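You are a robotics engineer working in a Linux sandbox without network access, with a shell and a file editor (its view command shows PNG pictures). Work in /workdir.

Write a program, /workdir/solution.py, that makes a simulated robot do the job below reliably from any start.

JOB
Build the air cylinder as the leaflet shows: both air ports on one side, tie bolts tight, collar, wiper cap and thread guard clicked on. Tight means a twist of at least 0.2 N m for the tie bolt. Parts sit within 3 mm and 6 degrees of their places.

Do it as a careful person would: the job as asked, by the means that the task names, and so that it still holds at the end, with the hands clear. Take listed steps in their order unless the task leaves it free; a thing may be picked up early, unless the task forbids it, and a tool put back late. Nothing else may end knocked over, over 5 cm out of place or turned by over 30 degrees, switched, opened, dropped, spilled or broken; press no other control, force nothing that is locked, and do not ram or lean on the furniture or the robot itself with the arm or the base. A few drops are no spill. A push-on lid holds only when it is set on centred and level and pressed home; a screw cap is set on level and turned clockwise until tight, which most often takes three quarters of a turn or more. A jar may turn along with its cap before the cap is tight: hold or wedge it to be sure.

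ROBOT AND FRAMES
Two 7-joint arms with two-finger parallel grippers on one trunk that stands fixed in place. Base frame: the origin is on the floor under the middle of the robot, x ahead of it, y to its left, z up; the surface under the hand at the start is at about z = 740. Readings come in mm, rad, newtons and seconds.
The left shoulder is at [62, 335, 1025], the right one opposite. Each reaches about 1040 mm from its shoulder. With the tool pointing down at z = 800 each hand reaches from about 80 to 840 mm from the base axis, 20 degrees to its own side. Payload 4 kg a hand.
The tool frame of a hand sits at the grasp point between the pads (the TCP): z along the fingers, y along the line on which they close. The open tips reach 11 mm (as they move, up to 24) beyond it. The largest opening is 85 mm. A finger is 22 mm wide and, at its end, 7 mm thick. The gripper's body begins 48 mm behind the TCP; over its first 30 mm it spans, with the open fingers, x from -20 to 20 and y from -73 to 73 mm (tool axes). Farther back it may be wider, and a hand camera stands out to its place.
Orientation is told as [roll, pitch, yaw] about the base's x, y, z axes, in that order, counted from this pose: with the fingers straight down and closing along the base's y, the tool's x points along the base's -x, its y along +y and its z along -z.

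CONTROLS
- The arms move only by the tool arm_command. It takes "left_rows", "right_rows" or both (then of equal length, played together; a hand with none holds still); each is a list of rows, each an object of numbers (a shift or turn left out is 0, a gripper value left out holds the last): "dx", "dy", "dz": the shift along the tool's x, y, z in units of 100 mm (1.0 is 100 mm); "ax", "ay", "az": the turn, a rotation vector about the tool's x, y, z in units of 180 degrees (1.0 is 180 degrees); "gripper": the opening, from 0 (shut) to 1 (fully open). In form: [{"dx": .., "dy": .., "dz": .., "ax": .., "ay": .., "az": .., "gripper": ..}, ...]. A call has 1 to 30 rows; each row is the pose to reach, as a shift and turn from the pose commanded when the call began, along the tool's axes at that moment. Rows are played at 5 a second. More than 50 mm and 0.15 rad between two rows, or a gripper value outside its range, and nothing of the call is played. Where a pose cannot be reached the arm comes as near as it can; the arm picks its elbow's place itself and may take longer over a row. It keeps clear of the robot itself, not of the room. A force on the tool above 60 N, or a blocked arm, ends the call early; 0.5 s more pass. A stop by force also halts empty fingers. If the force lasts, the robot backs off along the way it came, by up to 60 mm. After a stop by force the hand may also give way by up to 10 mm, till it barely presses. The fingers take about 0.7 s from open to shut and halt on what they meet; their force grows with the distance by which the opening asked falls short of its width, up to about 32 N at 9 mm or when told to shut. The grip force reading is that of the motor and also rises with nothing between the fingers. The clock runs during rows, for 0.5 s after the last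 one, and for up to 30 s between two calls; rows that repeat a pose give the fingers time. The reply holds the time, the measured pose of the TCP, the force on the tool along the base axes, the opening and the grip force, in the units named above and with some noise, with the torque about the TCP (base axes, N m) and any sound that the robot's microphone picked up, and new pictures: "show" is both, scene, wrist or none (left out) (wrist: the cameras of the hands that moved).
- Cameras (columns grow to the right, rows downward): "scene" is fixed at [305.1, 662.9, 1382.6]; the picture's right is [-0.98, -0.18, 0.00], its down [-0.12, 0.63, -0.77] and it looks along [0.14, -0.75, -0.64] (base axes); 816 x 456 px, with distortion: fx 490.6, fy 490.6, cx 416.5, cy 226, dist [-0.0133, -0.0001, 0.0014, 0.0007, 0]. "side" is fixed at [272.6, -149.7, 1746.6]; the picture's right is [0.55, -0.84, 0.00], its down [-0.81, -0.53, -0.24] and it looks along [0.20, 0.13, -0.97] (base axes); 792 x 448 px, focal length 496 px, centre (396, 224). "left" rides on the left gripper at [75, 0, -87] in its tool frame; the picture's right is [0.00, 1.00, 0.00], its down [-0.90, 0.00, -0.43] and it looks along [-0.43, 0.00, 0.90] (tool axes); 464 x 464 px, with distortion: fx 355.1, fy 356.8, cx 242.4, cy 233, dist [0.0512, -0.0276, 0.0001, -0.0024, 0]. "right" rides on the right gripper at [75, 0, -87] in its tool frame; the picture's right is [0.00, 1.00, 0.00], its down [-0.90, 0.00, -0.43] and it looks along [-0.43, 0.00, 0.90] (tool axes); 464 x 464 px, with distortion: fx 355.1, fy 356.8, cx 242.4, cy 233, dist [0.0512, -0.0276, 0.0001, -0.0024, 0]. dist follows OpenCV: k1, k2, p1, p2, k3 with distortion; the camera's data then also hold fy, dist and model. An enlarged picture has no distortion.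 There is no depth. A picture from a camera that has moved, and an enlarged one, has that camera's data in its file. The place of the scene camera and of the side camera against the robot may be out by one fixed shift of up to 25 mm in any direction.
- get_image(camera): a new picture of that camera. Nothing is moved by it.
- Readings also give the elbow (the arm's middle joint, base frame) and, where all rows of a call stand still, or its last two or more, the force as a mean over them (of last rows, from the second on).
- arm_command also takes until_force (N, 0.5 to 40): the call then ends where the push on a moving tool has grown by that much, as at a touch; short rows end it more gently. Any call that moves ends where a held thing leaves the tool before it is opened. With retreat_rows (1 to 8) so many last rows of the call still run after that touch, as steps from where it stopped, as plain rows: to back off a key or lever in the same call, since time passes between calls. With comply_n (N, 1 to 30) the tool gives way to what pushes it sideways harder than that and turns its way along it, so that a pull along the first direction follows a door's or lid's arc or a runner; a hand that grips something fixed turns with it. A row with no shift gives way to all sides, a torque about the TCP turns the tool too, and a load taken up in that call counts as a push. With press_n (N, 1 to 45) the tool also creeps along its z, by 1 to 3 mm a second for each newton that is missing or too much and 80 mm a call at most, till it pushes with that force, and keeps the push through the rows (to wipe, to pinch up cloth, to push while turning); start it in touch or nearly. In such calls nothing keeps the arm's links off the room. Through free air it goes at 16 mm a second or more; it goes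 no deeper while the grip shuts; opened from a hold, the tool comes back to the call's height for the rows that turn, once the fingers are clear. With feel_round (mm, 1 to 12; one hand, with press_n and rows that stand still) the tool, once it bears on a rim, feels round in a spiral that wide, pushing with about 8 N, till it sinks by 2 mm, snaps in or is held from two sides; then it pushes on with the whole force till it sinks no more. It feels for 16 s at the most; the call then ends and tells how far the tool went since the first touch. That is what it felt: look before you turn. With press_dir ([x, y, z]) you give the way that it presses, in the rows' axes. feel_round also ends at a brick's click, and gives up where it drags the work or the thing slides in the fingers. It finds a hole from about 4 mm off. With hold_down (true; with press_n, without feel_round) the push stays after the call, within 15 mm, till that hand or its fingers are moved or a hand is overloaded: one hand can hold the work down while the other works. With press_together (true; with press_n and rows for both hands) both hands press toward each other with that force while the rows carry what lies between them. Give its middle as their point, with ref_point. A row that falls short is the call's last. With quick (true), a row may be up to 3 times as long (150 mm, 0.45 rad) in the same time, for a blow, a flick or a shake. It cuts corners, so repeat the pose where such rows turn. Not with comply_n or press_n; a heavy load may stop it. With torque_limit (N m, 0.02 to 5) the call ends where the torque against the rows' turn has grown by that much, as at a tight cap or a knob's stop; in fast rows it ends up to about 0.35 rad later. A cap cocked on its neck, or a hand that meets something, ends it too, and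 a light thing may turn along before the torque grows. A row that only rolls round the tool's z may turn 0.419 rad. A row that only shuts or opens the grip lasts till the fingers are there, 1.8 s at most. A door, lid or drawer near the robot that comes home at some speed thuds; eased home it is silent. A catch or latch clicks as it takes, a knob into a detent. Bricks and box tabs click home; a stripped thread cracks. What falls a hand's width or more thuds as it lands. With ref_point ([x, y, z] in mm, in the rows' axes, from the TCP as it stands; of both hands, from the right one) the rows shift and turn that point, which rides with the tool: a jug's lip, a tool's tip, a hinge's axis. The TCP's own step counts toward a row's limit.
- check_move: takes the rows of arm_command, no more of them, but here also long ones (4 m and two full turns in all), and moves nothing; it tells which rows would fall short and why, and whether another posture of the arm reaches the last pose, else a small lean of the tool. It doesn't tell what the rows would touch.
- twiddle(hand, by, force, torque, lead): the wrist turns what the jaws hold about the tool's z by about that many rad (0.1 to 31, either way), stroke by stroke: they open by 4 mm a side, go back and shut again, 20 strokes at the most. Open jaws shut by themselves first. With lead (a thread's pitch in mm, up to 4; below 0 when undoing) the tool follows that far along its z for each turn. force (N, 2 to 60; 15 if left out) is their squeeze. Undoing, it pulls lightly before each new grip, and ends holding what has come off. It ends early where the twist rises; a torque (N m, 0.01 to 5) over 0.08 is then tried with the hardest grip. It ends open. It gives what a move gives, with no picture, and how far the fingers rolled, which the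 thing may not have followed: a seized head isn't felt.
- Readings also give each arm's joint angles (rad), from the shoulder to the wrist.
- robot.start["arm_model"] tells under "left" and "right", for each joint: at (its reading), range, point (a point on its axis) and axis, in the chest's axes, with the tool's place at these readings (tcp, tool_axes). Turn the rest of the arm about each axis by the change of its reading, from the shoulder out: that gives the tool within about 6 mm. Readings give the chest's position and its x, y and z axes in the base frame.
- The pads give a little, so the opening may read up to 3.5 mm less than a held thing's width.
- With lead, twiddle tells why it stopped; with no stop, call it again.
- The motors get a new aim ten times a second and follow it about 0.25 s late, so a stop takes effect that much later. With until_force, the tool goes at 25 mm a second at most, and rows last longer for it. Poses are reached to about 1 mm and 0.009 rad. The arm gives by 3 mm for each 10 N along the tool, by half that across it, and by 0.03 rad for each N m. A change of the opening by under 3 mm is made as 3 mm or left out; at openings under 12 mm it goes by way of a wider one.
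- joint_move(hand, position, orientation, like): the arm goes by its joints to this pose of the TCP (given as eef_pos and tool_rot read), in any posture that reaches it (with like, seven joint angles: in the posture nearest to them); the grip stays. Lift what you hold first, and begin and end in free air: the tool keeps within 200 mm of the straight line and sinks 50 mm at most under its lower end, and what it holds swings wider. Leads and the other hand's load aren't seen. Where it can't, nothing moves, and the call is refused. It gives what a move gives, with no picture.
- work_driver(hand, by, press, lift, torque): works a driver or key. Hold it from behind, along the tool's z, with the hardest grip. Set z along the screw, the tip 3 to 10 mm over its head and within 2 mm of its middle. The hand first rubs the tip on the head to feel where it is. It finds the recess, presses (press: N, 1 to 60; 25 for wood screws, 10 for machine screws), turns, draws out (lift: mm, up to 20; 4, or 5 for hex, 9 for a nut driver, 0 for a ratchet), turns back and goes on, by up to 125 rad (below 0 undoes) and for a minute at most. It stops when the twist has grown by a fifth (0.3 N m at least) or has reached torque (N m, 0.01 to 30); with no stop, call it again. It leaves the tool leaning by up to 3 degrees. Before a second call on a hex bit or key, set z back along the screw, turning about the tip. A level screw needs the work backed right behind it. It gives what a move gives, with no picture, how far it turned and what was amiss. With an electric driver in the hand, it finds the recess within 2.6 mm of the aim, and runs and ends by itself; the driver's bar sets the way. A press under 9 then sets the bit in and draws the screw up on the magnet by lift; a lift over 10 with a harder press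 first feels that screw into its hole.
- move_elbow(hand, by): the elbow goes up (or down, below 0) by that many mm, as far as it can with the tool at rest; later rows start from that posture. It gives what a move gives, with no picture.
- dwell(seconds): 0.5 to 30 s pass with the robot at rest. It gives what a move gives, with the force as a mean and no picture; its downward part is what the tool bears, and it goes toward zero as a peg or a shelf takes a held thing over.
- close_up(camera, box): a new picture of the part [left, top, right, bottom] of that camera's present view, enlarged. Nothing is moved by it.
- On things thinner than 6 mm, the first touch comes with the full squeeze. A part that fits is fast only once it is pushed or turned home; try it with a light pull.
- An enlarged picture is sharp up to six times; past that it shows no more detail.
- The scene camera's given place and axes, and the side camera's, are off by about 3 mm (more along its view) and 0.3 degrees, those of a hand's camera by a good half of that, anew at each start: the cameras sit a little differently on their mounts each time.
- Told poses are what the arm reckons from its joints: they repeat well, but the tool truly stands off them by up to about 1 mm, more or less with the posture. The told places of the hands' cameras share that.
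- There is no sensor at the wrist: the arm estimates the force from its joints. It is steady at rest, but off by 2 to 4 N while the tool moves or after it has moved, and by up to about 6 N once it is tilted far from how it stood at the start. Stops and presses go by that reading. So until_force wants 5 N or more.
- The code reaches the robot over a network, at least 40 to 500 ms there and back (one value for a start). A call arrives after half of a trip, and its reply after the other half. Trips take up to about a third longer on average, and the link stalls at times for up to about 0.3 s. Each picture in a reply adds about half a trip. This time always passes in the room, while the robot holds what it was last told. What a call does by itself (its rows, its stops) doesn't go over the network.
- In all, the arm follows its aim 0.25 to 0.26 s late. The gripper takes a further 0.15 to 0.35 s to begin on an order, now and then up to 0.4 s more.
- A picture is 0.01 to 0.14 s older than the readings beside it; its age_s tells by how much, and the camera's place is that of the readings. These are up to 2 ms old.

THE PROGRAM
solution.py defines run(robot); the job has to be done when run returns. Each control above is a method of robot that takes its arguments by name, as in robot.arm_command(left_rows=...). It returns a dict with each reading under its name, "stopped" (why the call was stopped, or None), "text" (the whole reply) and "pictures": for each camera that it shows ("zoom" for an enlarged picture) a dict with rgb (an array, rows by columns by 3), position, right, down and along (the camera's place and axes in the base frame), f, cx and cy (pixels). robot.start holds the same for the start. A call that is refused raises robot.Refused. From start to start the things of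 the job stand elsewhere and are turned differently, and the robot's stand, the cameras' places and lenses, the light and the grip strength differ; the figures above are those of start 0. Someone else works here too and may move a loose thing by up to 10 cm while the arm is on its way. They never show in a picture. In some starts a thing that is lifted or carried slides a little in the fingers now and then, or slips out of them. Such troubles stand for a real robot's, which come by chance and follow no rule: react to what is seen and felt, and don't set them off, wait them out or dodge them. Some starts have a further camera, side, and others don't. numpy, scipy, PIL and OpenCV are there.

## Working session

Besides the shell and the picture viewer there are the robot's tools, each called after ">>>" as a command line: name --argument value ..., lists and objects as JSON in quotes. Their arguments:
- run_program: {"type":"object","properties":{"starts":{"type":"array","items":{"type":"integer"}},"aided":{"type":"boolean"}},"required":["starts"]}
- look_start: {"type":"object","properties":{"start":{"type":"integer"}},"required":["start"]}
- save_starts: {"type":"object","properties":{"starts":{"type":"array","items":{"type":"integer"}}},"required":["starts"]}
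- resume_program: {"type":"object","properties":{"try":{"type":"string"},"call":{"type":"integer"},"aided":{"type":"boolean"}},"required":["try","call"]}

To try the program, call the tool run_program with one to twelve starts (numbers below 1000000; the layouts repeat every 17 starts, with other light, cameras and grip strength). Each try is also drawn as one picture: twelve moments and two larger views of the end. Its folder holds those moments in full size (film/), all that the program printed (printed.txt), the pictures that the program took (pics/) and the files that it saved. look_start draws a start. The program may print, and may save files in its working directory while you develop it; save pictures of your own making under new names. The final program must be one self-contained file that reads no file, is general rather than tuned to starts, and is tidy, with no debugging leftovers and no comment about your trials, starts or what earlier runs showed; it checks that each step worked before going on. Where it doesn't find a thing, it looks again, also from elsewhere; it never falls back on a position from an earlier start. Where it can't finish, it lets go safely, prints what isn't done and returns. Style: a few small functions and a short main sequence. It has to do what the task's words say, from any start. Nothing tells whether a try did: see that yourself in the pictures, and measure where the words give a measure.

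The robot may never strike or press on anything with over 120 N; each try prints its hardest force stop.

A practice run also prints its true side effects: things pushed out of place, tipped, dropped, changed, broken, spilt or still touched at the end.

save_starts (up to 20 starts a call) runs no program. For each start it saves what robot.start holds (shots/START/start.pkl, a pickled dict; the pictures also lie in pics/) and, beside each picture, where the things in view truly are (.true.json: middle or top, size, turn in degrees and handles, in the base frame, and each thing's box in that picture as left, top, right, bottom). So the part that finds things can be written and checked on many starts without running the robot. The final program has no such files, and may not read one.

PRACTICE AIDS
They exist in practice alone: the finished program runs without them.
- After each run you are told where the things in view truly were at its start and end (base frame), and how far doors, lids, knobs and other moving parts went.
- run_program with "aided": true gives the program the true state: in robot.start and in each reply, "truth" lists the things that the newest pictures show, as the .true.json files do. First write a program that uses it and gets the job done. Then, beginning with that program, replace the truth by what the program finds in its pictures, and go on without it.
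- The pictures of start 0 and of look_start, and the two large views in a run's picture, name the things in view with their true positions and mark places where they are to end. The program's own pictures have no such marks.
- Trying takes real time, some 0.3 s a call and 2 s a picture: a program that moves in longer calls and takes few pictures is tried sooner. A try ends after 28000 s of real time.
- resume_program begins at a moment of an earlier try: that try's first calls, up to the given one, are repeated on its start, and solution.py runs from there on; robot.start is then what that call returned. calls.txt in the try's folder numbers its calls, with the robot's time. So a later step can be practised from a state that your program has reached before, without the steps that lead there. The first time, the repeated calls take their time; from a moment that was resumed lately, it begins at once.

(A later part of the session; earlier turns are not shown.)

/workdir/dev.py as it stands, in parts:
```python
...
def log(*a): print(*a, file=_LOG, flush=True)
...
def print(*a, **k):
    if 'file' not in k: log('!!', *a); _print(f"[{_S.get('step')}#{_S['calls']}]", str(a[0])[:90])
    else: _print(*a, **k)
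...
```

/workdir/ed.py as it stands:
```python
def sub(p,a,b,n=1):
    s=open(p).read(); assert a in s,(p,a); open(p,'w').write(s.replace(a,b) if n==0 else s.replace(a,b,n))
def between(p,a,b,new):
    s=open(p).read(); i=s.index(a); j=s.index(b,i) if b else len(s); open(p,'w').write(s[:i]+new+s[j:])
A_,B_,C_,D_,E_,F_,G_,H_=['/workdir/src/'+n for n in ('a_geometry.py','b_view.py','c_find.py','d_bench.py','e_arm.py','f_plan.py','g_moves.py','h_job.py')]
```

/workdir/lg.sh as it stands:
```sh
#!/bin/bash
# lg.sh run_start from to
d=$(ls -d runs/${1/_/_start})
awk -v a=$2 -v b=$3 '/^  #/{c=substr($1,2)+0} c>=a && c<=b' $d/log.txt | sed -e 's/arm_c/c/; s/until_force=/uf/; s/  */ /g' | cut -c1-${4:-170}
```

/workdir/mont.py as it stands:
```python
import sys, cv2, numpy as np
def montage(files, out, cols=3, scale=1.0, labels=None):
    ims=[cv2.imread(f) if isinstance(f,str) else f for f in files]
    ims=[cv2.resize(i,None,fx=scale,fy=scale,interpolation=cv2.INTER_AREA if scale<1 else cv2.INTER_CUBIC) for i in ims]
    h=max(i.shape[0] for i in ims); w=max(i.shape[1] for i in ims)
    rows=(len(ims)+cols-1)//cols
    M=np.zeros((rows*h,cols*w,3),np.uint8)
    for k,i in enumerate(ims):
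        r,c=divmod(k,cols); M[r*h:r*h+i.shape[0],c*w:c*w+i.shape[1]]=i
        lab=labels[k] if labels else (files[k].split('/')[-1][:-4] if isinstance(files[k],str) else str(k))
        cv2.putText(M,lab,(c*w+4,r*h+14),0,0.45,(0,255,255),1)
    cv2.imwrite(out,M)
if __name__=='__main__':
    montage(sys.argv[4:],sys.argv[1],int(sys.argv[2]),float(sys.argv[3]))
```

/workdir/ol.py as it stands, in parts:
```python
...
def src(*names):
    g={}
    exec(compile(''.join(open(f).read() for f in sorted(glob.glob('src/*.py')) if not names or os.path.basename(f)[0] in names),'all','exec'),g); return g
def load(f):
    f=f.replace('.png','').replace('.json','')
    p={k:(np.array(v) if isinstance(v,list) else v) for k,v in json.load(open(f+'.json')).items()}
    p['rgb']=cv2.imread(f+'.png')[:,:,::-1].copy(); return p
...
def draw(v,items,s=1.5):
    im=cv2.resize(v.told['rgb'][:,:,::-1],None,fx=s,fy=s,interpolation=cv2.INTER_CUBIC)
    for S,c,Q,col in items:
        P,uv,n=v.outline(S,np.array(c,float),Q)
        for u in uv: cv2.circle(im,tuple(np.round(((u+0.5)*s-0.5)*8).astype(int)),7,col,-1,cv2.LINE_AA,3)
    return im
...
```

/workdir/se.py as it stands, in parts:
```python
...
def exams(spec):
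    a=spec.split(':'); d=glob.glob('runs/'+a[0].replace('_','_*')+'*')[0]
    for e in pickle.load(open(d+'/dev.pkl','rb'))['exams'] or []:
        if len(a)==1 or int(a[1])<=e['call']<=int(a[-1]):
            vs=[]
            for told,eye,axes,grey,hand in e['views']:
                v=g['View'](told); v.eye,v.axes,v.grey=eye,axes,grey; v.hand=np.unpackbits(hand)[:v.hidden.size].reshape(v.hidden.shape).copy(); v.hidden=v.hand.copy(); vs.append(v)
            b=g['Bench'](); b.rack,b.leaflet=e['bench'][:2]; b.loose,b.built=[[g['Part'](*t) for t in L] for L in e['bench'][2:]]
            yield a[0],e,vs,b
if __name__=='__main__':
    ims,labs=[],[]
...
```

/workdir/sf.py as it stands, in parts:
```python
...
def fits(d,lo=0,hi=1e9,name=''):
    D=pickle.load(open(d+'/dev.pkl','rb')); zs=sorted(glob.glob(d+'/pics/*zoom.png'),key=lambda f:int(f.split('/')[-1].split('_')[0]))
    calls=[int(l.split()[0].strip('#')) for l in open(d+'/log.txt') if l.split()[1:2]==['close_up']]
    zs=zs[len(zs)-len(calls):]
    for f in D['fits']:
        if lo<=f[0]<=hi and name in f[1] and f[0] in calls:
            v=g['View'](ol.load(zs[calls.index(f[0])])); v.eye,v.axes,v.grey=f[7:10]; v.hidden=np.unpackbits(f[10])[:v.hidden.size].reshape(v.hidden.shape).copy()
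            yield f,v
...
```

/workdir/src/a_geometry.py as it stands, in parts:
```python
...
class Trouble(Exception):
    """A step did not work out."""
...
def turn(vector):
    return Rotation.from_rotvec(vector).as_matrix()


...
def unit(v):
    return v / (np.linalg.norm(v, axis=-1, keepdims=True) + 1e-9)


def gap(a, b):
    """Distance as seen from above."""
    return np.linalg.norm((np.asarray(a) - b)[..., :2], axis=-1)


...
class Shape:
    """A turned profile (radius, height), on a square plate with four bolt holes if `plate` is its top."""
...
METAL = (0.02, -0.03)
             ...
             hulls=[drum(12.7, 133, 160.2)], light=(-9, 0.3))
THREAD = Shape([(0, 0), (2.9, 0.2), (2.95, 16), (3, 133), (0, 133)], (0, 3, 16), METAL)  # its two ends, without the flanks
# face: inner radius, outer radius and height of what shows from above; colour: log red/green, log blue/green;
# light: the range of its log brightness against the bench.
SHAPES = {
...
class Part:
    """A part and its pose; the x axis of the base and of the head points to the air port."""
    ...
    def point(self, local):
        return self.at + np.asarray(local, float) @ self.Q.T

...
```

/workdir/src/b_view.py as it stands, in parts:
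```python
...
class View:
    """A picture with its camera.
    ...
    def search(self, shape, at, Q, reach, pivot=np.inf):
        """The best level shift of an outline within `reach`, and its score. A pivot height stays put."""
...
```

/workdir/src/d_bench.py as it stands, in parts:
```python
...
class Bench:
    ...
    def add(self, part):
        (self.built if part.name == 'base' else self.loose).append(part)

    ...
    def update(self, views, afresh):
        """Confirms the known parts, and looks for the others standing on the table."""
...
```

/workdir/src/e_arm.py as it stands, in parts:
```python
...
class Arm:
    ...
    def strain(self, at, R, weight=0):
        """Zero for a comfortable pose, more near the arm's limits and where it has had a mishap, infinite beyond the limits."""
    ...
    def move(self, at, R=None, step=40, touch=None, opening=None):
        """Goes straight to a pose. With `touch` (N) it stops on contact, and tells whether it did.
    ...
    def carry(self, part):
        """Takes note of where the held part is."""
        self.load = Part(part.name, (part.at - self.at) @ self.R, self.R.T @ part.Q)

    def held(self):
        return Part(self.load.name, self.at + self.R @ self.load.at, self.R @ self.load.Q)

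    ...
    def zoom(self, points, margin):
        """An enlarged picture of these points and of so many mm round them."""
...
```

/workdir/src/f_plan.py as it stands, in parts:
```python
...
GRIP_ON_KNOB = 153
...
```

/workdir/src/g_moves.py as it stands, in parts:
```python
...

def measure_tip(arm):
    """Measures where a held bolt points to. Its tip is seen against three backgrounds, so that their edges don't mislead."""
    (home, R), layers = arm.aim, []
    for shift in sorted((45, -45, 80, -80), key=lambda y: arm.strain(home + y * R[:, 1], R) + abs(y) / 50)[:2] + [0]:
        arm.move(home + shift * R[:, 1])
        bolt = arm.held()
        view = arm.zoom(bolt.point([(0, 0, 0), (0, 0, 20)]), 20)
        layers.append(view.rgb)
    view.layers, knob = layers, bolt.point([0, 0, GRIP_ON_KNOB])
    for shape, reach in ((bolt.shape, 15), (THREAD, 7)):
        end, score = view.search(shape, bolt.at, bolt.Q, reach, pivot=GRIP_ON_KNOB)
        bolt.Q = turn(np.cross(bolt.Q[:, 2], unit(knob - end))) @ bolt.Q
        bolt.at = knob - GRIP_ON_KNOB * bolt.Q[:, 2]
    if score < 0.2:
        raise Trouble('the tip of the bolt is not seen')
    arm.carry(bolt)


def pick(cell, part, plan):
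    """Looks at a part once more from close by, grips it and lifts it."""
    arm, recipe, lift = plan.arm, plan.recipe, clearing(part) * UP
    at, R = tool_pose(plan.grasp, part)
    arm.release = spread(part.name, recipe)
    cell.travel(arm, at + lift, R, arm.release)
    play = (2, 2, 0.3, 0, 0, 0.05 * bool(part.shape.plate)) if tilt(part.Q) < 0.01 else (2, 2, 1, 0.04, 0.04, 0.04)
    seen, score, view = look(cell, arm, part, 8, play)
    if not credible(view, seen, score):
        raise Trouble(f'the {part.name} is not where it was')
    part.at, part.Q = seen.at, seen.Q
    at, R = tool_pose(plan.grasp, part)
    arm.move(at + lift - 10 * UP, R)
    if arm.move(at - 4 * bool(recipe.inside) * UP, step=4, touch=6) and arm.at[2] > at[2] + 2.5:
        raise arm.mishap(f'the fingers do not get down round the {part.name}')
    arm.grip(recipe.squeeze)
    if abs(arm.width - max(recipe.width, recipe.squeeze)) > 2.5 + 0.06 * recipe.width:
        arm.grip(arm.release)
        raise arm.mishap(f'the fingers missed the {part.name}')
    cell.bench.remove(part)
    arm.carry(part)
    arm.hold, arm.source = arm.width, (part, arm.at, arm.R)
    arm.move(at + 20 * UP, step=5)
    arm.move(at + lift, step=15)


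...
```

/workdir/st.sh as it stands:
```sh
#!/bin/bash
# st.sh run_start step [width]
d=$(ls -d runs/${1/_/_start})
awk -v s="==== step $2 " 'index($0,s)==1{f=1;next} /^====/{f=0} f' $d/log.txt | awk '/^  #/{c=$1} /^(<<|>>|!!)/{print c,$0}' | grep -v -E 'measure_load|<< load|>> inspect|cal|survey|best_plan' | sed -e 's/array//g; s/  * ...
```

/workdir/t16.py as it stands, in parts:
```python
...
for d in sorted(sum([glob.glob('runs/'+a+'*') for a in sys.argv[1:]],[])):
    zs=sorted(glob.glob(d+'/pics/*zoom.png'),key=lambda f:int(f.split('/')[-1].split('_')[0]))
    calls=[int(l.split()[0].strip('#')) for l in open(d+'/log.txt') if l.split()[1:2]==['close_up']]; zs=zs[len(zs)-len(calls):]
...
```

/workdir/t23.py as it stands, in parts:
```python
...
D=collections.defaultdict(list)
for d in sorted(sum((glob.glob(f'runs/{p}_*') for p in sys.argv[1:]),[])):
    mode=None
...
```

View /workdir/m1.png

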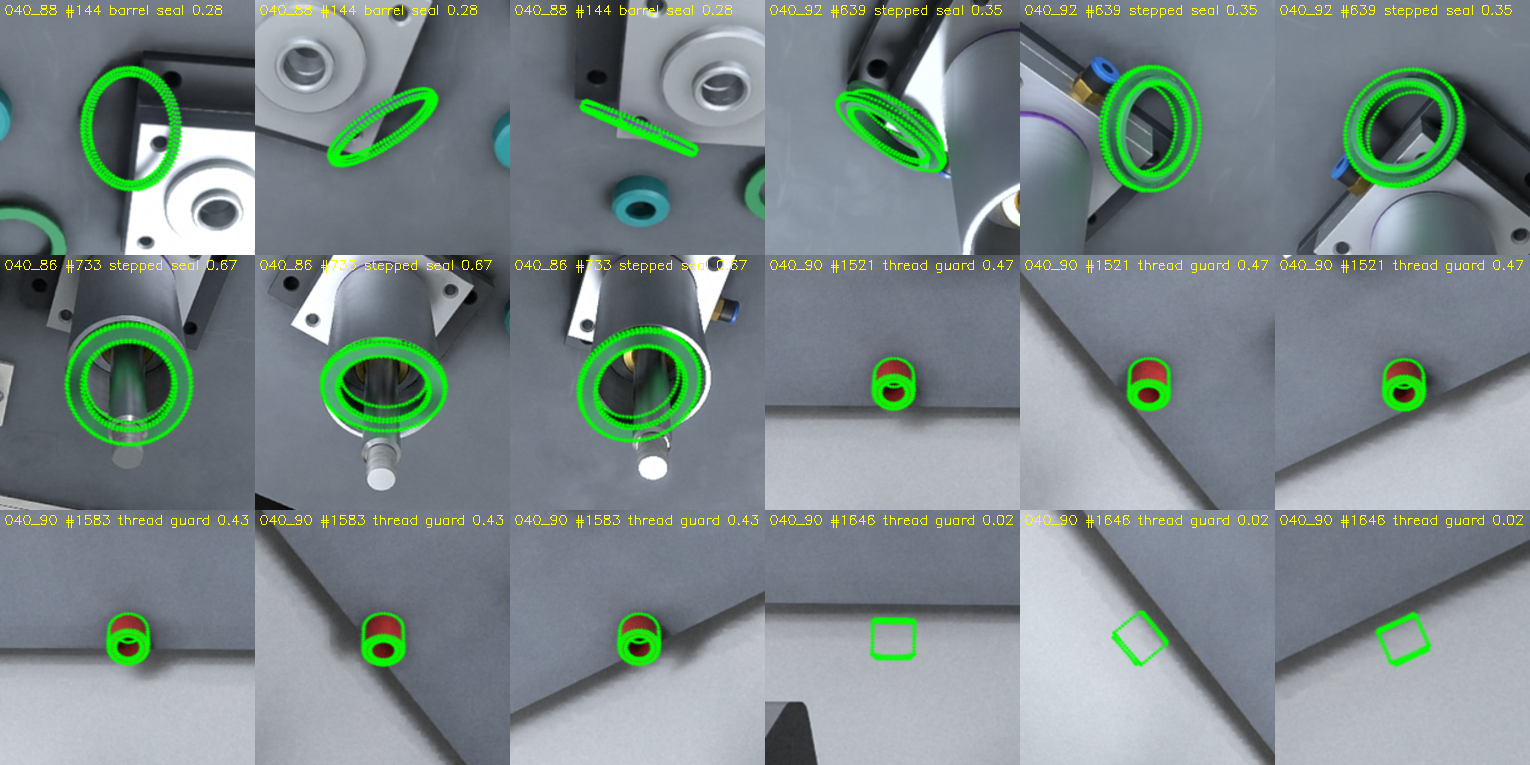

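```bash
cd /workdir && ./st.sh 040_90 11 130; echo; ./st.sh 040_90 14 130; echo;  ./st.sh 040_85 6 130; echo; ./lg.sh 040_90 1000 1029 110 | grep -v uf12
```

```text
#652 >> pick stepped seal [592.73 225.99 740. ] left cost 4.6 lean 0.0 rise 0
#661 >> put goal [602.92 70.27 868. ] entry 940
#679 << inspect (([-1.55, 1.28, 4.62]), ([-0.5, -2.7, -0.4]))
#679 >> press_home 
#696 << inspect (([-0.99, 1.19, 4.62]), ([-0.5, -2.5, -0.5]))
#696 !! Trouble: the stepped seal is not home
#726 << inspect (([-1.05, 0.31, 4.19]), ([-0.9, -2. , 0.6]))
#726 >> press_home 
#745 << inspect (([-0.9 , 1.13, 4.33]), ([-1.1, -1.6, 0.3]))
#745 !! Trouble: the stepped seal is not home
#775 << inspect (([-0.67, 0.8 , 4.25]), ([-1.1, -1.6, 0.4]))
#780 >> pick stepped seal [604.09 70.65 872.25] left cost 8.6 lean 0.03 rise 0
#790 >> put goal [602.95 70.22 868. ] entry 940
#810 << inspect (([-2.4 , -0.66, 4.29]), ([-0.4, -2.6, 0.2]))
#810 >> press_home 
#828 << inspect (([-1.77, -0.47, 3.98]), ([0.4, -2.7, -1.1]))
#828 !! Trouble: the stepped seal is not home
#858 << inspect (([-2.2 , -1.26, 3.55]), ([-0. , -2.5, 0.6]))
#858 >> press_home 
#872 << inspect (([1.41, 0.65, 0.9 ]), ([-0.3, 0.1, -0.2]))

 >> pick tie bolt [716.13 -163.36 745.5 ] right cost 2.7 lean 0.52 rise 0
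#990 >> put goal [619.7 109.32 770. ] entry 940
#994 >> measure_tip 
#1000 << tip [620.57 120.08 952.75] None
#1006 >> measure_tip 
#1012 << tip [618.35 109.29 950.7 ] None
#1018 >> measure_tip 
#1024 << tip [617.92 106.24 952.22] None
#1029 !! Trouble: the tie bolt does not go in
#1071 << inspect None
#1088 << identify tie bolt near [741. -386. 721.] views 3 score 0.11 (([753.44, -383.97, 755.64]), ([-0.08, -0.99, 0.12])) 2s
#1106 << identify tie bolt near [751. -312. 756.] views 3 score 0.09 (([759.5 , -257.05, 770.33]), ([0.21, -0.95, -0.23])) 3s
#1117 << identify tie bolt near [688. -328. 750.] views 3 score 0.16 (([685.42, -376.85, 751.28]), ([-0.01, -1. , 0.04])) 3s
#1117 !! Trouble: a tie bolt is not found
#1148 << inspect None
#1159 << identify tie bolt near [735. -104. 773.] views 3 score 0.36 (([734.18, -104.77, 775.29]), ([0.6 , 0.75, -0.29])) 3s
#1159 >> pick tie bolt [717.26 -219.93 745.5 ] right cost 2.7 lean 0.52 rise 0
#1168 >> put goal [619.96 109.38 770. ] entry 940
#1172 >> measure_tip 
#1178 << tip [616.88 111.6 952.42] None
#1189 << inspect (([-0.81, 0.72, 0.87]), ([0.4, 0. , -0.1]))

#262 >> pick magnet ring [315.89 265.34 740. ] left cost 3.0 lean 0.75 rise 0
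#272 >> put goal [447.87 128.82 813. ] entry 940
#274 !! DROP magnet ring k 0.46 [301.5 197.02 922.5 ]
#278 !! Trouble: the magnet ring slipped out of the fingers
#311 << inspect (([2.95, -6.13, 0.93]), ([-0.6, -0.2, 44.9]))
#311 >> press_home 
#332 << inspect None
#332 !! Trouble: the magnet ring is not seen on the cylinder
#366 << inspect None
#378 << identify magnet ring near [332. 170. 744.] views 3 score 0.77 (([332.55, 169.53, 744. ]), ([0., 0., 1.])) 7s
#378 >> pick magnet ring [332.55 169.53 740. ] left cost 3.2 lean 0.75 rise 0
#387 >> put goal [447.74 129.02 813. ] entry 940
#403 << inspect (([-0.74, -0.6 , 0.49]), ([0. , -0. , 0.1]))

 #1000 close_up right
 tip search 15 moved [ 1.8 10.8 0. ] score 0.41
 tip search 7 moved [0.2 0.5 0. ] score 0.44
<< tip [620.57 120.08 952.75] None
<< load [ 66.94 1.6 155.03] world tilt [ 4.2 -0.6 9.6]
 #1001 close_up right
 fit head [604.5 70.08 870.96] moved [-0.61 0.59 -0.04] rot [ 0. -0. -155.1] score 0.90 col 0.99 vis 0.14
 #1002 c r t2439.0 n2 p[616.6, 102.8, 1114.0] F[2.6, 0.7, 1.1] w24.8
 #1003 c r t2443.6 n30 uf6 p[617.4, 103.3, 1066.4] F[5.2, -1.1, 1.6] w24.8 STOP stopped in row 20 (right hand)
 #1004 c r t2444.8 n30 uf6 p[617.8, 103.4, 1066.4] F[3.3, 0.3, 2.8] w24.8 STOP stopped in row 3 (right hand): 
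 #1005 c r t2447.0 n8 p[617.1, 103.1, 1120.5] F[2.6, 0.8, 1.1] w24.8
>> measure_load 
 #1006 close_up right
 fit tie bolt [620.65 113.19 950.56] moved [ 1.33 3.28 -1.22] rot [ 0.1 0. 10.1] score 0.35 col 1.00 vis 0.78
>> measure_tip 
 #1007 c r t2448.4 n3 p[574.5, 118.3, 1120.1] F[3.7, 0.1, -1.5] w24.8
 #1008 close_up right
 #1009 c r t2450.1 n4 p[659.9, 87.7, 1121.3] F[4.0, 0.1, 0.6] w24.8
 #1010 close_up right
 #1011 c r t2451.4 n3 p[616.4, 102.3, 1120.6] F[3.4, -1.3, 0.4] w24.8
 #1012 close_up right
 tip search 15 moved [-1.8 -3. 0. ] score 0.46
 tip search 7 moved [ 0.2 -0.1 0. ] score 0.42
<< tip [618.35 109.29 950.7 ] None
<< load [ 67.38 1.92 156.12] world tilt [-1.1 0.6 10.1]
 #1013 close_up right
 fit head [604.15 70.21 871.13] moved [-0.96 0.73 0.13] rot [ 0. -0. -155.2] score 0.85 col 0.93 vis 0.21
 #1014 c r t2452.8 n2 p[615.0, 99.0, 1114.7] F[2.3, 0.1, 1.8] w24.8
 #1015 c r t2457.4 n30 uf6 p[615.5, 99.5, 1066.3] F[4.1, -0.3, 2.5] w24.8 STOP stopped in row 20 (right hand):
 #1016 c r t2458.8 n30 uf6 p[615.9, 99.0, 1066.2] F[3.2, -0.3, 4.1] w24.8 STOP stopped in row 4 (right hand): 
 #1017 c r t2460.9 n8 p[615.0, 98.8, 1121.2] F[3.4, -1.6, 0.7] w24.8
>> measure_load 
 #1018 close_up right
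 fit tie bolt [618.24 108.03 951.51] moved [-0.19 -0.48 0.05] rot [-0.2 0.2 10. ] score 0.38 col 1.00 vis 0.76
>> measure_tip 
 #1019 c r t2462.4 n3 p[573.2, 114.0, 1121.0] F[3.2, 1.5, 0.7] w24.8
 #1020 close_up right
 #1021 c r t2463.8 n4 p[657.8, 83.0, 1122.6] F[3.5, -0.5, 2.1] w24.8
 #1022 close_up right
 #1023 c r t2465.1 n3 p[615.4, 98.3, 1121.9] F[2.1, -0.9, 0.4] w24.8
 #1024 close_up right
 tip search 15 moved [-0.6 -1.2 0. ] score 0.44
 tip search 7 moved [-0.1 -0.1 0. ] score 0.40
<< tip [617.92 106.24 952.22] None
<< load [ 69.11 2.15 155.17] world tilt [-0.7 0.4 10.1]
 #1025 close_up right
 fit head [604.16 69.98 871.03] moved [-0.96 0.5 0.03] rot [ 0. -0. -155.5] score 0.82 col 0.91 vis 0.19
 #1026 c r t2466.5 n2 p[615.5, 99.2, 1114.7] F[3.1, -3.1, 0.2] w24.8
 #1027 c r t2471.1 n30 uf6 p[615.1, 99.5, 1066.2] F[4.8, -0.6, 0.9] w24.8 STOP stopped in row 20 (right hand):
 #1028 c r t2472.3 n30 uf6 p[615.4, 98.8, 1066.1] F[4.5, -0.8, 0.9] w24.8 STOP stopped in row 3 (right hand): 
 #1029 c r t2474.5 n8 p[615.6, 99.0, 1121.1] F[2.9, -2.0, 1.1] w24.8
!! Trouble: the tie bolt does not go in
```

```bash
cd /workdir && python3 sf.py 040_90:994:1025 040_90:678:679; ./lg.sh 040_90 664 677 120; ./lg.sh 040_90 1030 1040 120
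```

```text
11
 #664 c l t1671.3 n2 uf12 p[602.4, 71.0, 979.1] F[-0.7, -0.6, 1.7] w24.8
>> measure_load 
 #665 close_up left
 fit stepped seal [602.07 70.71 952.81] moved [-0.87 0.14 0.38] rot [ -0.2 0.3 160.7] score 0.66 col 0.99 vis 0.57
<< load [-0.47 0.12 26.29] world tilt [ -0.2 0.3 160.7]
 #666 close_up left
 fit base [603.23 70.93 740.24] moved [0.31 0.65 0.24] rot [ 0. -0. -153.8] score 0.76 col 0.88 vis 0.27
 #667 c l t1672.8 n2 p[603.3, 71.6, 971.3] F[-0.7, -2.7, 0.7] w24.8
 #668 c l t1678.6 n26 uf6 p[603.7, 70.7, 898.8] F[0.2, -0.9, 3.0] w24.8
 #669 c l t1680.3 n4 p[603.2, 70.9, 899.2] F[-0.4, -1.0, 2.8] w16.8
 #670 c l t1681.9 n5 p[603.3, 71.1, 923.4] F[1.2, -1.5, 0.2] w16.8
>> inspect 
 #671 c l t1683.2 n3 p[603.6, 71.2, 971.2] F[-0.6, -1.9, -0.4] w16.8
 #672 joint l t1692.7 n0 p[559.9, 59.6, 979.7] F[-0.1, -2.3, 0.7] w16.8
 #673 c l t1694.8 n2 uf12 p[559.9, 59.5, 979.9] F[-0.1, -2.3, 0.7] w84.8
 #674 close_up left
 fit base [602.55 70.77 740.13] moved [-0.68 -0.16 0.13] rot [ -0. 0. -153.9] score 0.80 col 0.65 vis 0.33
 #675 close_up left
 fit stepped seal [600.68 71.62 872.38] moved [-1.17 0.05 1.38] rot [ -1. -2.3 -153.9] score 0.73 col 0.97 vis 0.87
 #676 joint l t1706.2 n0 p[624.9, 109.8, 980.1] F[-1.7, -1.7, -0.5] w84.8
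 #677 c l t1707.1 n2 uf12 p[624.9, 109.8, 979.9] F[-1.6, -1.7, -0.5] w84.8
 #1030 c r t2475.4 n2 p[615.2, 99.0, 1129.2] F[2.5, -2.0, 0.2] w24.8
 #1031 joint r t2477.7 n0 p[711.7, -170.9, 1129.2] F[2.9, 1.3, 2.2] w24.8
 #1032 c r t2485.0 n6 uf12 p[711.6, -170.3, 963.5] F[4.8, -0.8, 0.5] w24.8
 #1033 c r t2486.9 n19 uf6 p[712.5, -170.4, 953.8] F[3.0, 0.4, 2.5] w24.8 STOP stopped in row 6 (right hand): the force 
 #1034 c r t2488.2 n15 uf6 p[712.4, -170.4, 953.8] F[3.1, 1.3, 4.2] w24.8 STOP stopped in row 3 (right hand): the force 
 #1035 c r t2489.9 n6 p[712.6, -171.5, 1128.8] F[1.9, -0.8, 0.1] w24.8
 #1036 joint r t2490.9 n0 p[711.8, -172.1, 1129.3] F[2.9, 0.8, 2.4] w24.8
 #1037 c r t2498.2 n6 uf12 p[711.6, -171.9, 965.3] F[4.1, 0.7, 0.7] w24.8
 #1038 c r t2500.2 n19 uf6 p[711.3, -171.5, 953.6] F[1.6, -0.7, 1.6] w24.4 STOP stopped in row 7 (right hand): the force
 #1039 c r t2501.5 n15 uf6 p[711.5, -171.3, 953.5] F[1.8, -0.5, 1.9] w24.4 STOP stopped in row 4 (right hand): the force
 #1040 c r t2503.3 n4 p[711.4, -171.2, 953.5] F[1.4, 0.7, 2.3] w38.4 HEARD thud
```

View /workdir/m1.png

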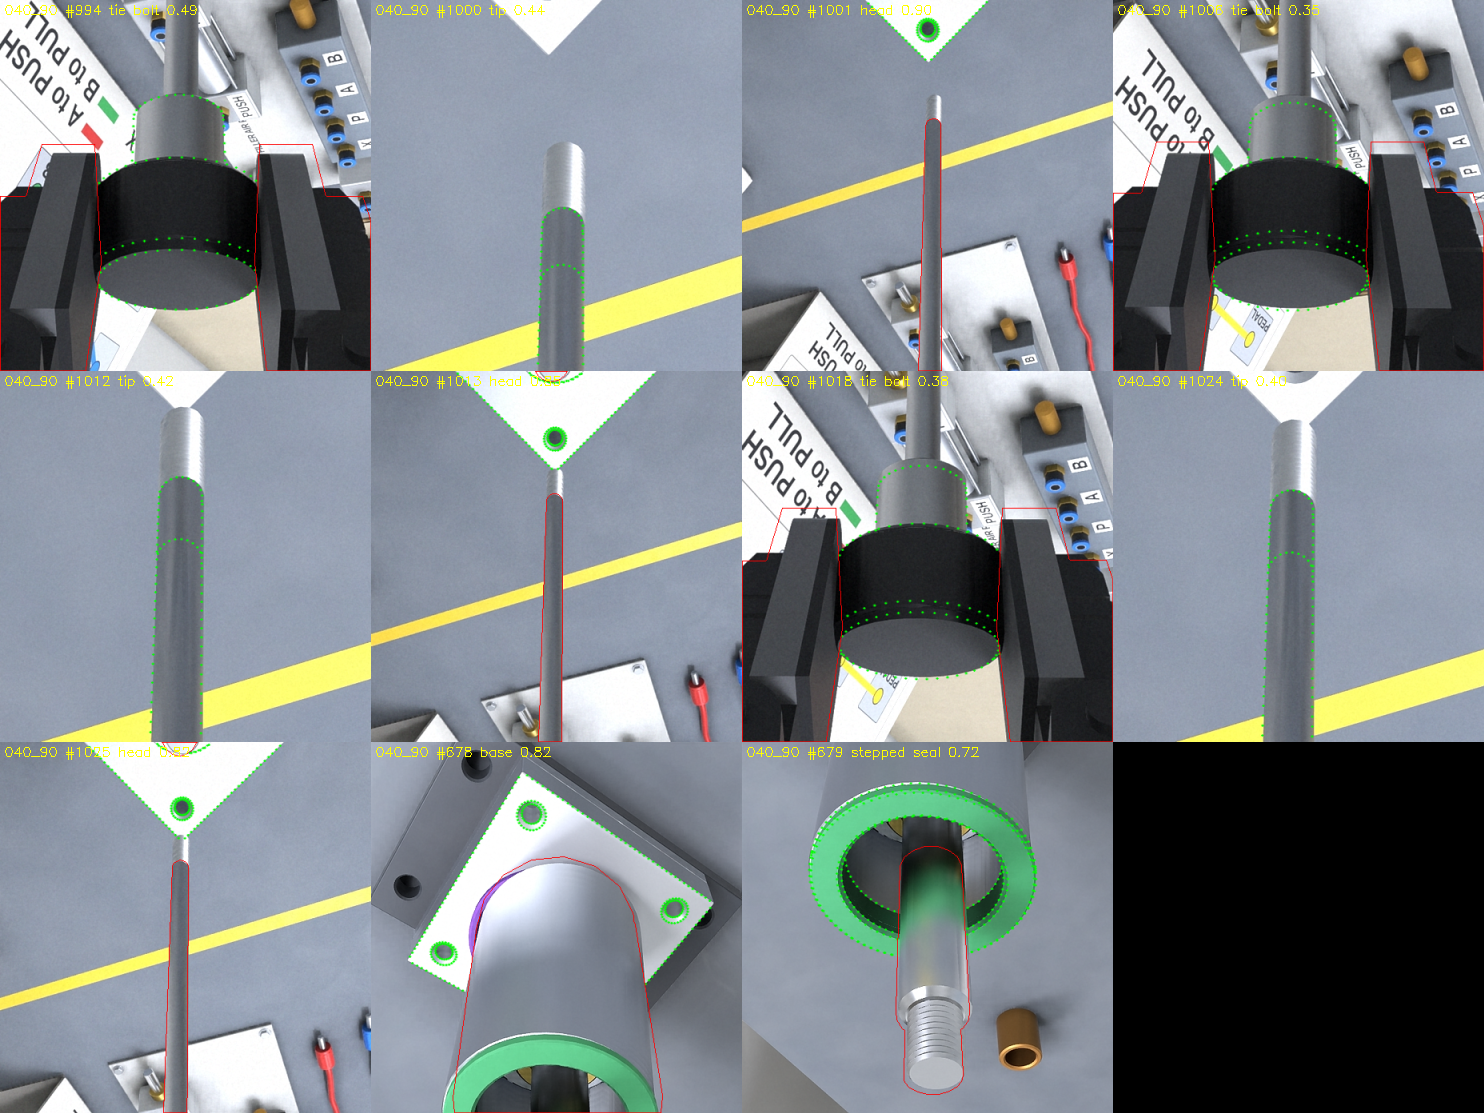

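```bash
cd /workdir && python3 - <<'E'
from ed import *
sub(A_,"""THREAD = Shape([(0, 0), (2.9, 0.2), (2.95, 16), (3, 133), (0, 133)], (0, 3, 16), METAL)  # its two ends, without the flanks
""","""THREAD = Shape([(0, 0), (2.9, 0.2), (2.95, 16), (3, 133), (0, 133)], (0, 3, 16), METAL)  # its two ends, without the flanks
STUB = Shape([(0, 0), (3, 0), (3, 11), (0, 11)], (0, 3, 11), METAL)
""")
between(G_,"def measure_tip(","def pick(",'''def find_tip(view, bolt):
    """The held bolt swung about its knob to where the view shows its tip, and the score."""
    knob = bolt.point([0, 0, GRIP_ON_KNOB])

    def swung(end):
        Q = turn(np.cross(bolt.Q[:, 2], unit(knob - end))) @ bolt.Q
        return knob - GRIP_ON_KNOB * Q[:, 2], Q

    at, Q = swung(view.search(bolt.shape, bolt.at, bolt.Q, 20, pivot=GRIP_ON_KNOB)[0])
    found = []
    for offset in (0, 16, -16):  # one end of the thread is easily taken for the other
        sight = at + offset * Q[:, 2] - view.eye
        end, score = view.search(THREAD, *swung(view.eye + sight * ((at - view.eye) @ Q[:, 2]) / (sight @ Q[:, 2])), 7, GRIP_ON_KNOB)
        seen = Part(bolt.name, *swung(end))
        within_end, past_end = (view.search(STUB, seen.point([0, 0, z]), seen.Q, 0)[1] for z in (0, -16))
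        found.append((score + (within_end - past_end) / 2, seen))
    return max(found, key=lambda t: t[0])


def measure_tip(arm):
    """Measures where a held bolt points to. Its tip is seen against three backgrounds, so that their edges don't mislead."""
    (home, R), layers = arm.aim, []
    for shift in sorted((45, -45, 80, -80), key=lambda y: arm.strain(home + y * R[:, 1], R) + abs(y) / 50)[:2] + [0]:
        arm.move(home + shift * R[:, 1])
        view = arm.zoom(arm.held().point([(0, 0, -10), (0, 0, 20)]), 22)
        layers.append(view.rgb)
    view.layers = layers
    score, bolt = find_tip(view, arm.held())
    if score < 0.2:
        raise Trouble('the tip of the bolt is not seen')
    arm.carry(bolt)


''')
E
cat > t24.py <<'E'
from ol import *
G=src(); globals().update(G)
import pickle,sys,glob
def one(d):
    D=pickle.load(open(d+'/dev.pkl','rb')); zs=sorted(glob.glob(d+'/pics/*zoom.png'),key=lambda f:int(f.split('/')[-1].split('_')[0]))
    calls=[int(l.split()[0].strip('#')) for l in open(d+'/log.txt') if l.split()[1:2]==['close_up']]
    zs=zs[len(zs)-len(calls):]; out=[]; last=None
    for f in D['fits'] or []:
        if f[1]=='tie bolt': last=f
        if f[1]=='tip' and f[0] in calls:
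            k=calls.index(f[0]); v=View(load(zs[k])); v.eye,v.axes,v.grey=f[7:10]; v.hidden=np.unpackbits(f[10])[:v.hidden.size].reshape(v.hidden.shape).copy()
            v.layers=[load(zs[k-i])['rgb'].astype(np.float32) for i in (2,1,0)]
            s,b=find_tip(v,Part('tie bolt',last[4]+v.eye-last[7],last[5]))
            out.append((s,gap(b.at,f[4]),f[6],f'{d[5:]}#{f[0]}'))
    return out
if __name__=='__main__':
    from multiprocessing import Pool
    R=sum(Pool(2).map(one,sorted(sum((glob.glob(f'runs/{p}_*') for p in sys.argv[1:]),[]))),[])
    print(len(R),'scores',np.percentile([r[0] for r in R],[0,5,50,95]).round(2),'diff',np.percentile([r[1] for r in R],[50,90,95]).round(2))
    for r in R:
        if r[1]>0.8 or r[0]<0.35: print(np.round(r[:3],2),r[3])
E
time python3 t24.py 036 037 039 040
```

```text
94 scores [0.44 0.55 0.72 0.87] diff [0.21 3.89 4.8 ]
[0.71 3.68 0.65] 036_start43#472
[0.77 3.89 0.64] 036_start43#483
[0.74 4.11 0.63] 036_start43#494
[0.68 3.46 0.64] 036_start45#551
[0.79 3.85 0.65] 036_start45#562
[0.7  3.66 0.61] 036_start48#448
[0.71 3.89 0.53] 036_start48#459
[0.71 4.07 0.59] 036_start48#470
[0.62 4.95 0.59] 036_start48#599
[0.8  4.77 0.6 ] 036_start48#610
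[0.78 4.77 0.57] 036_start48#621
[0.51 4.84 0.36] 037_start63#430
[0.64 9.81 0.44] 040_start90#1000
[0.75 9.53 0.42] 040_start90#1012
[0.68 9.68 0.4 ] 040_start90#1024
real	0m16.920s
user	0m29.313s
sys	0m1.421s
```

```bash
cd /workdir && cat > t25.py <<'E'
from t24 import *
import ol
from mont import montage
ims=[];labs=[]
for d,c in (('036_start43',472),('036_start48',599),('037_start63',430),('040_start90',1012)):
    d='runs/'+d
    D=pickle.load(open(d+'/dev.pkl','rb')); zs=sorted(glob.glob(d+'/pics/*zoom.png'),key=lambda f:int(f.split('/')[-1].split('_')[0]))
    calls=[int(l.split()[0].strip('#')) for l in open(d+'/log.txt') if l.split()[1:2]==['close_up']]
    zs=zs[len(zs)-len(calls):]
    for f in D['fits']:
        if f[1]=='tie bolt': last=f
        if f[1]=='tip' and f[0]==c:
            k=calls.index(f[0]); v=View(load(zs[k])); v.eye,v.axes,v.grey=f[7:10]; v.hidden=np.unpackbits(f[10])[:v.hidden.size].reshape(v.hidden.shape).copy()
            v.layers=[load(zs[k-i])['rgb'].astype(np.float32) for i in (2,1,0)]
            s,b=find_tip(v,Part('tie bolt',last[4]+v.eye-last[7],last[5]))
            ims.append(ol.draw(v,[(THREAD,f[4],f[5],(255,0,0)),(THREAD,b.at,b.Q,(0,255,0))],1.0)); labs.append(f'{d[5:]} {c}')
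montage(ims,'m1.png',4,0.7,labs)
E
python3 t25.py
```

```text
(no output)
```

View /workdir/m1.png

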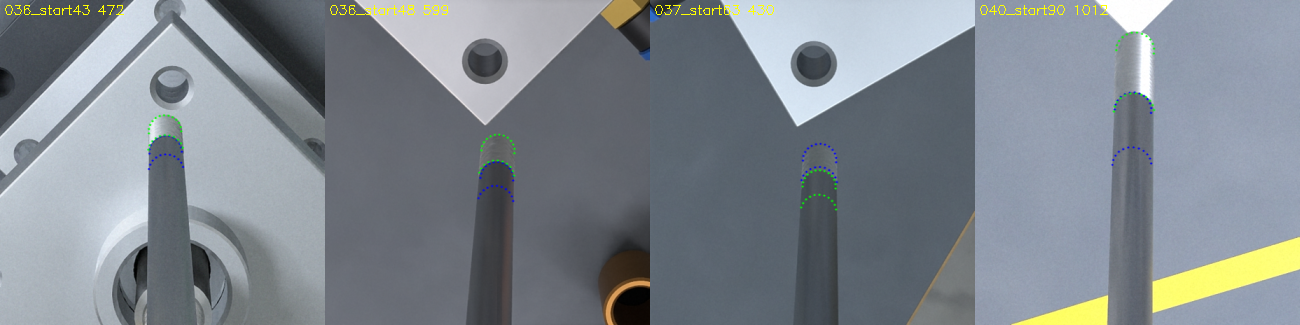

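```bash
cd /workdir && python3 - <<'E'
from ed import *
sub(G_,"""        within_end, past_end = (view.search(STUB, seen.point([0, 0, z]), seen.Q, 0)[1] for z in (0, -16))
        found.append((score + (within_end - past_end) / 2, seen))
""","""        goes_on = view.search(STUB, seen.point([0, 0, -16]), seen.Q, 0)[1]
        found.append((score - max(goes_on, 0) / 2, seen))
""")
E
python3 t24.py 037 039 040;  python3 t24.py 036 | head -3
```

```text
76 scores [0.32 0.4  0.55 0.66] diff [0.18 0.41 0.64]
[0.35 0.07 0.36] 037_start63#430
[0.32 0.1  0.37] 040_start89#908
[0.5  9.81 0.44] 040_start90#1000
[0.58 9.53 0.42] 040_start90#1012
[0.54 9.68 0.4 ] 040_start90#1024
18 scores [0.5  0.51 0.58 0.62] diff [3.67 4.77 4.8 ]
[0.55 3.68 0.65] 036_start43#472
[0.58 3.89 0.64] 036_start43#483
```

```bash
cd /workdir && cat > t26.py <<'E'
import pickle,glob,sys,numpy as np
for d in sorted(glob.glob('runs/038_*')+glob.glob('runs/040_*')):
    R=pickle.load(open(d+'/dev.pkl','rb'))['replies']; seen=set()
    for c,(n,r) in R.items():
        for t in r.get('truth') or []:
            if n=='get_image' and t.get('tilt',0)>25 and 'bolt' not in t['name'] and 'rod' not in t['name']:
                k=(t['name'],tuple(np.round(np.array(t['centre'])/15)))
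                if k not in seen: seen.add(k); print(d[5:],c,t['name'],np.round(t['centre']),round(t['tilt']))
E
python3 t26.py | cut -c1-90
```

```text
038_start68 153 guide bush [562. 189. 752.] 90
038_start68 206 guide bush [563. 189. 751.] 90
038_start69 155 guide bush [ 466. -365.  752.] 90
038_start69 214 piston seal [403.   7. 763.] 62
038_start69 214 cylinder barrel [597.  65. 769.] 90
038_start69 271 piston disc [394.  57. 763.] 64
038_start71 103 barrel seal [ 660. -141.  765.] 42
038_start71 219 piston seal [ 573. -217.  744.] 180
038_start72 207 cylinder barrel [332.  84. 769.] 90
038_start72 261 bumper ring [415. 144. 744.] 180
038_start73 154 guide bush [455. 124. 751.] 90
038_start73 212 cylinder barrel [ 811. -122.  769.] 90
038_start75 242 cylinder barrel [619. -26. 769.] 90
038_start75 242 stepped seal [526. -37. 750.] 168
038_start76 211 stepped seal [338. -22. 759.] 41
038_start76 266 bumper ring [487.  24. 744.] 180
038_start76 266 piston disc [ 449. -117.  762.] 118
038_start77 208 piston seal [388.  16. 751.] 163
038_start77 208 cylinder barrel [428. 178. 769.] 90
038_start77 265 bumper ring [  36. -104.  744.] 180
040_start86 504 stepped seal [458.  59. 878.] 27
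040_start87 787 guide bush [660.  74. 752.] 90
040_start87 970 guide bush [537.  78. 905.] 180
040_start88 94 barrel seal [559. -18. 762.] 48
040_start89 574 cylinder barrel [334. -31. 768.] 90
040_start90 386 magnet ring [546. 112. 751.] 161
040_start90 490 magnet ring [604.  70. 817.] 180
040_start90 490 piston seal [631. -32. 744.] 180
040_start90 701 piston seal [604.  70. 825.] 180
040_start90 1353 guide bush [ 514. -167.  752.] 90
040_start90 1482 guide bush [605.  70. 905.] 180
040_start91 134 barrel seal [583.  63. 761.] 46
040_start92 591 stepped seal [588. -20. 764.] 130
```

```bash
cd /workdir && ./st.sh 040_90 7 120 | head; grep -n "fit piston seal" -B1 runs/040_start90/log.txt | grep '#' | tr '\n' ' '; python3 - <<'E'
import sf,ol,cv2
from mont import montage
ims=[];labs=[]
for spec in (('runs/040_start90',0,300,'piston seal'),('runs/040_start90',520,560,'piston seal')):
    for f,v in sf.fits(*spec):
        ims.append(ol.draw(v,[],1.0)); labs.append(f'{f[0]} {f[6]:.2f}')
montage(ims[:8],'m1.png',4,0.75,labs[:8])
E
```

```text
 >> pick piston seal [594.5 -69.02 740. ] right cost 2.7 lean 0.75 rise 0
#479 >> put goal [604.63 69.19 821. ] entry 940
#481 !! DROP piston seal k 0.63 [608.17 15.81 961.36]
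#485 !! Trouble: the piston seal slipped out of the fingers
#516 << inspect None
#528 << identify piston seal near [629. -30. 744.] views 3 score 0.82 (([630.69, -32.33, 744.5 ]), ([0., 0., 1.])) 5s
#528 >> pick piston seal [630.69 -32.33 740. ] right cost 2.9 lean 0.75 rise 0
#537 >> put goal [604.45 69.87 821. ] entry 940
#555 << inspect (([0.24, 0.49, 0.07]), ([-0.6, 0.1, -0.3]))
340-  #246 close_up right 352-  #255 close_up right 368-  #266 close_up right 656-  #474 close_up right 701-  #511 close_up right 709-  #516 close_up right 732-  #532 close_up right 744-  #541 close_up right 763-  #555 close_up right 
```

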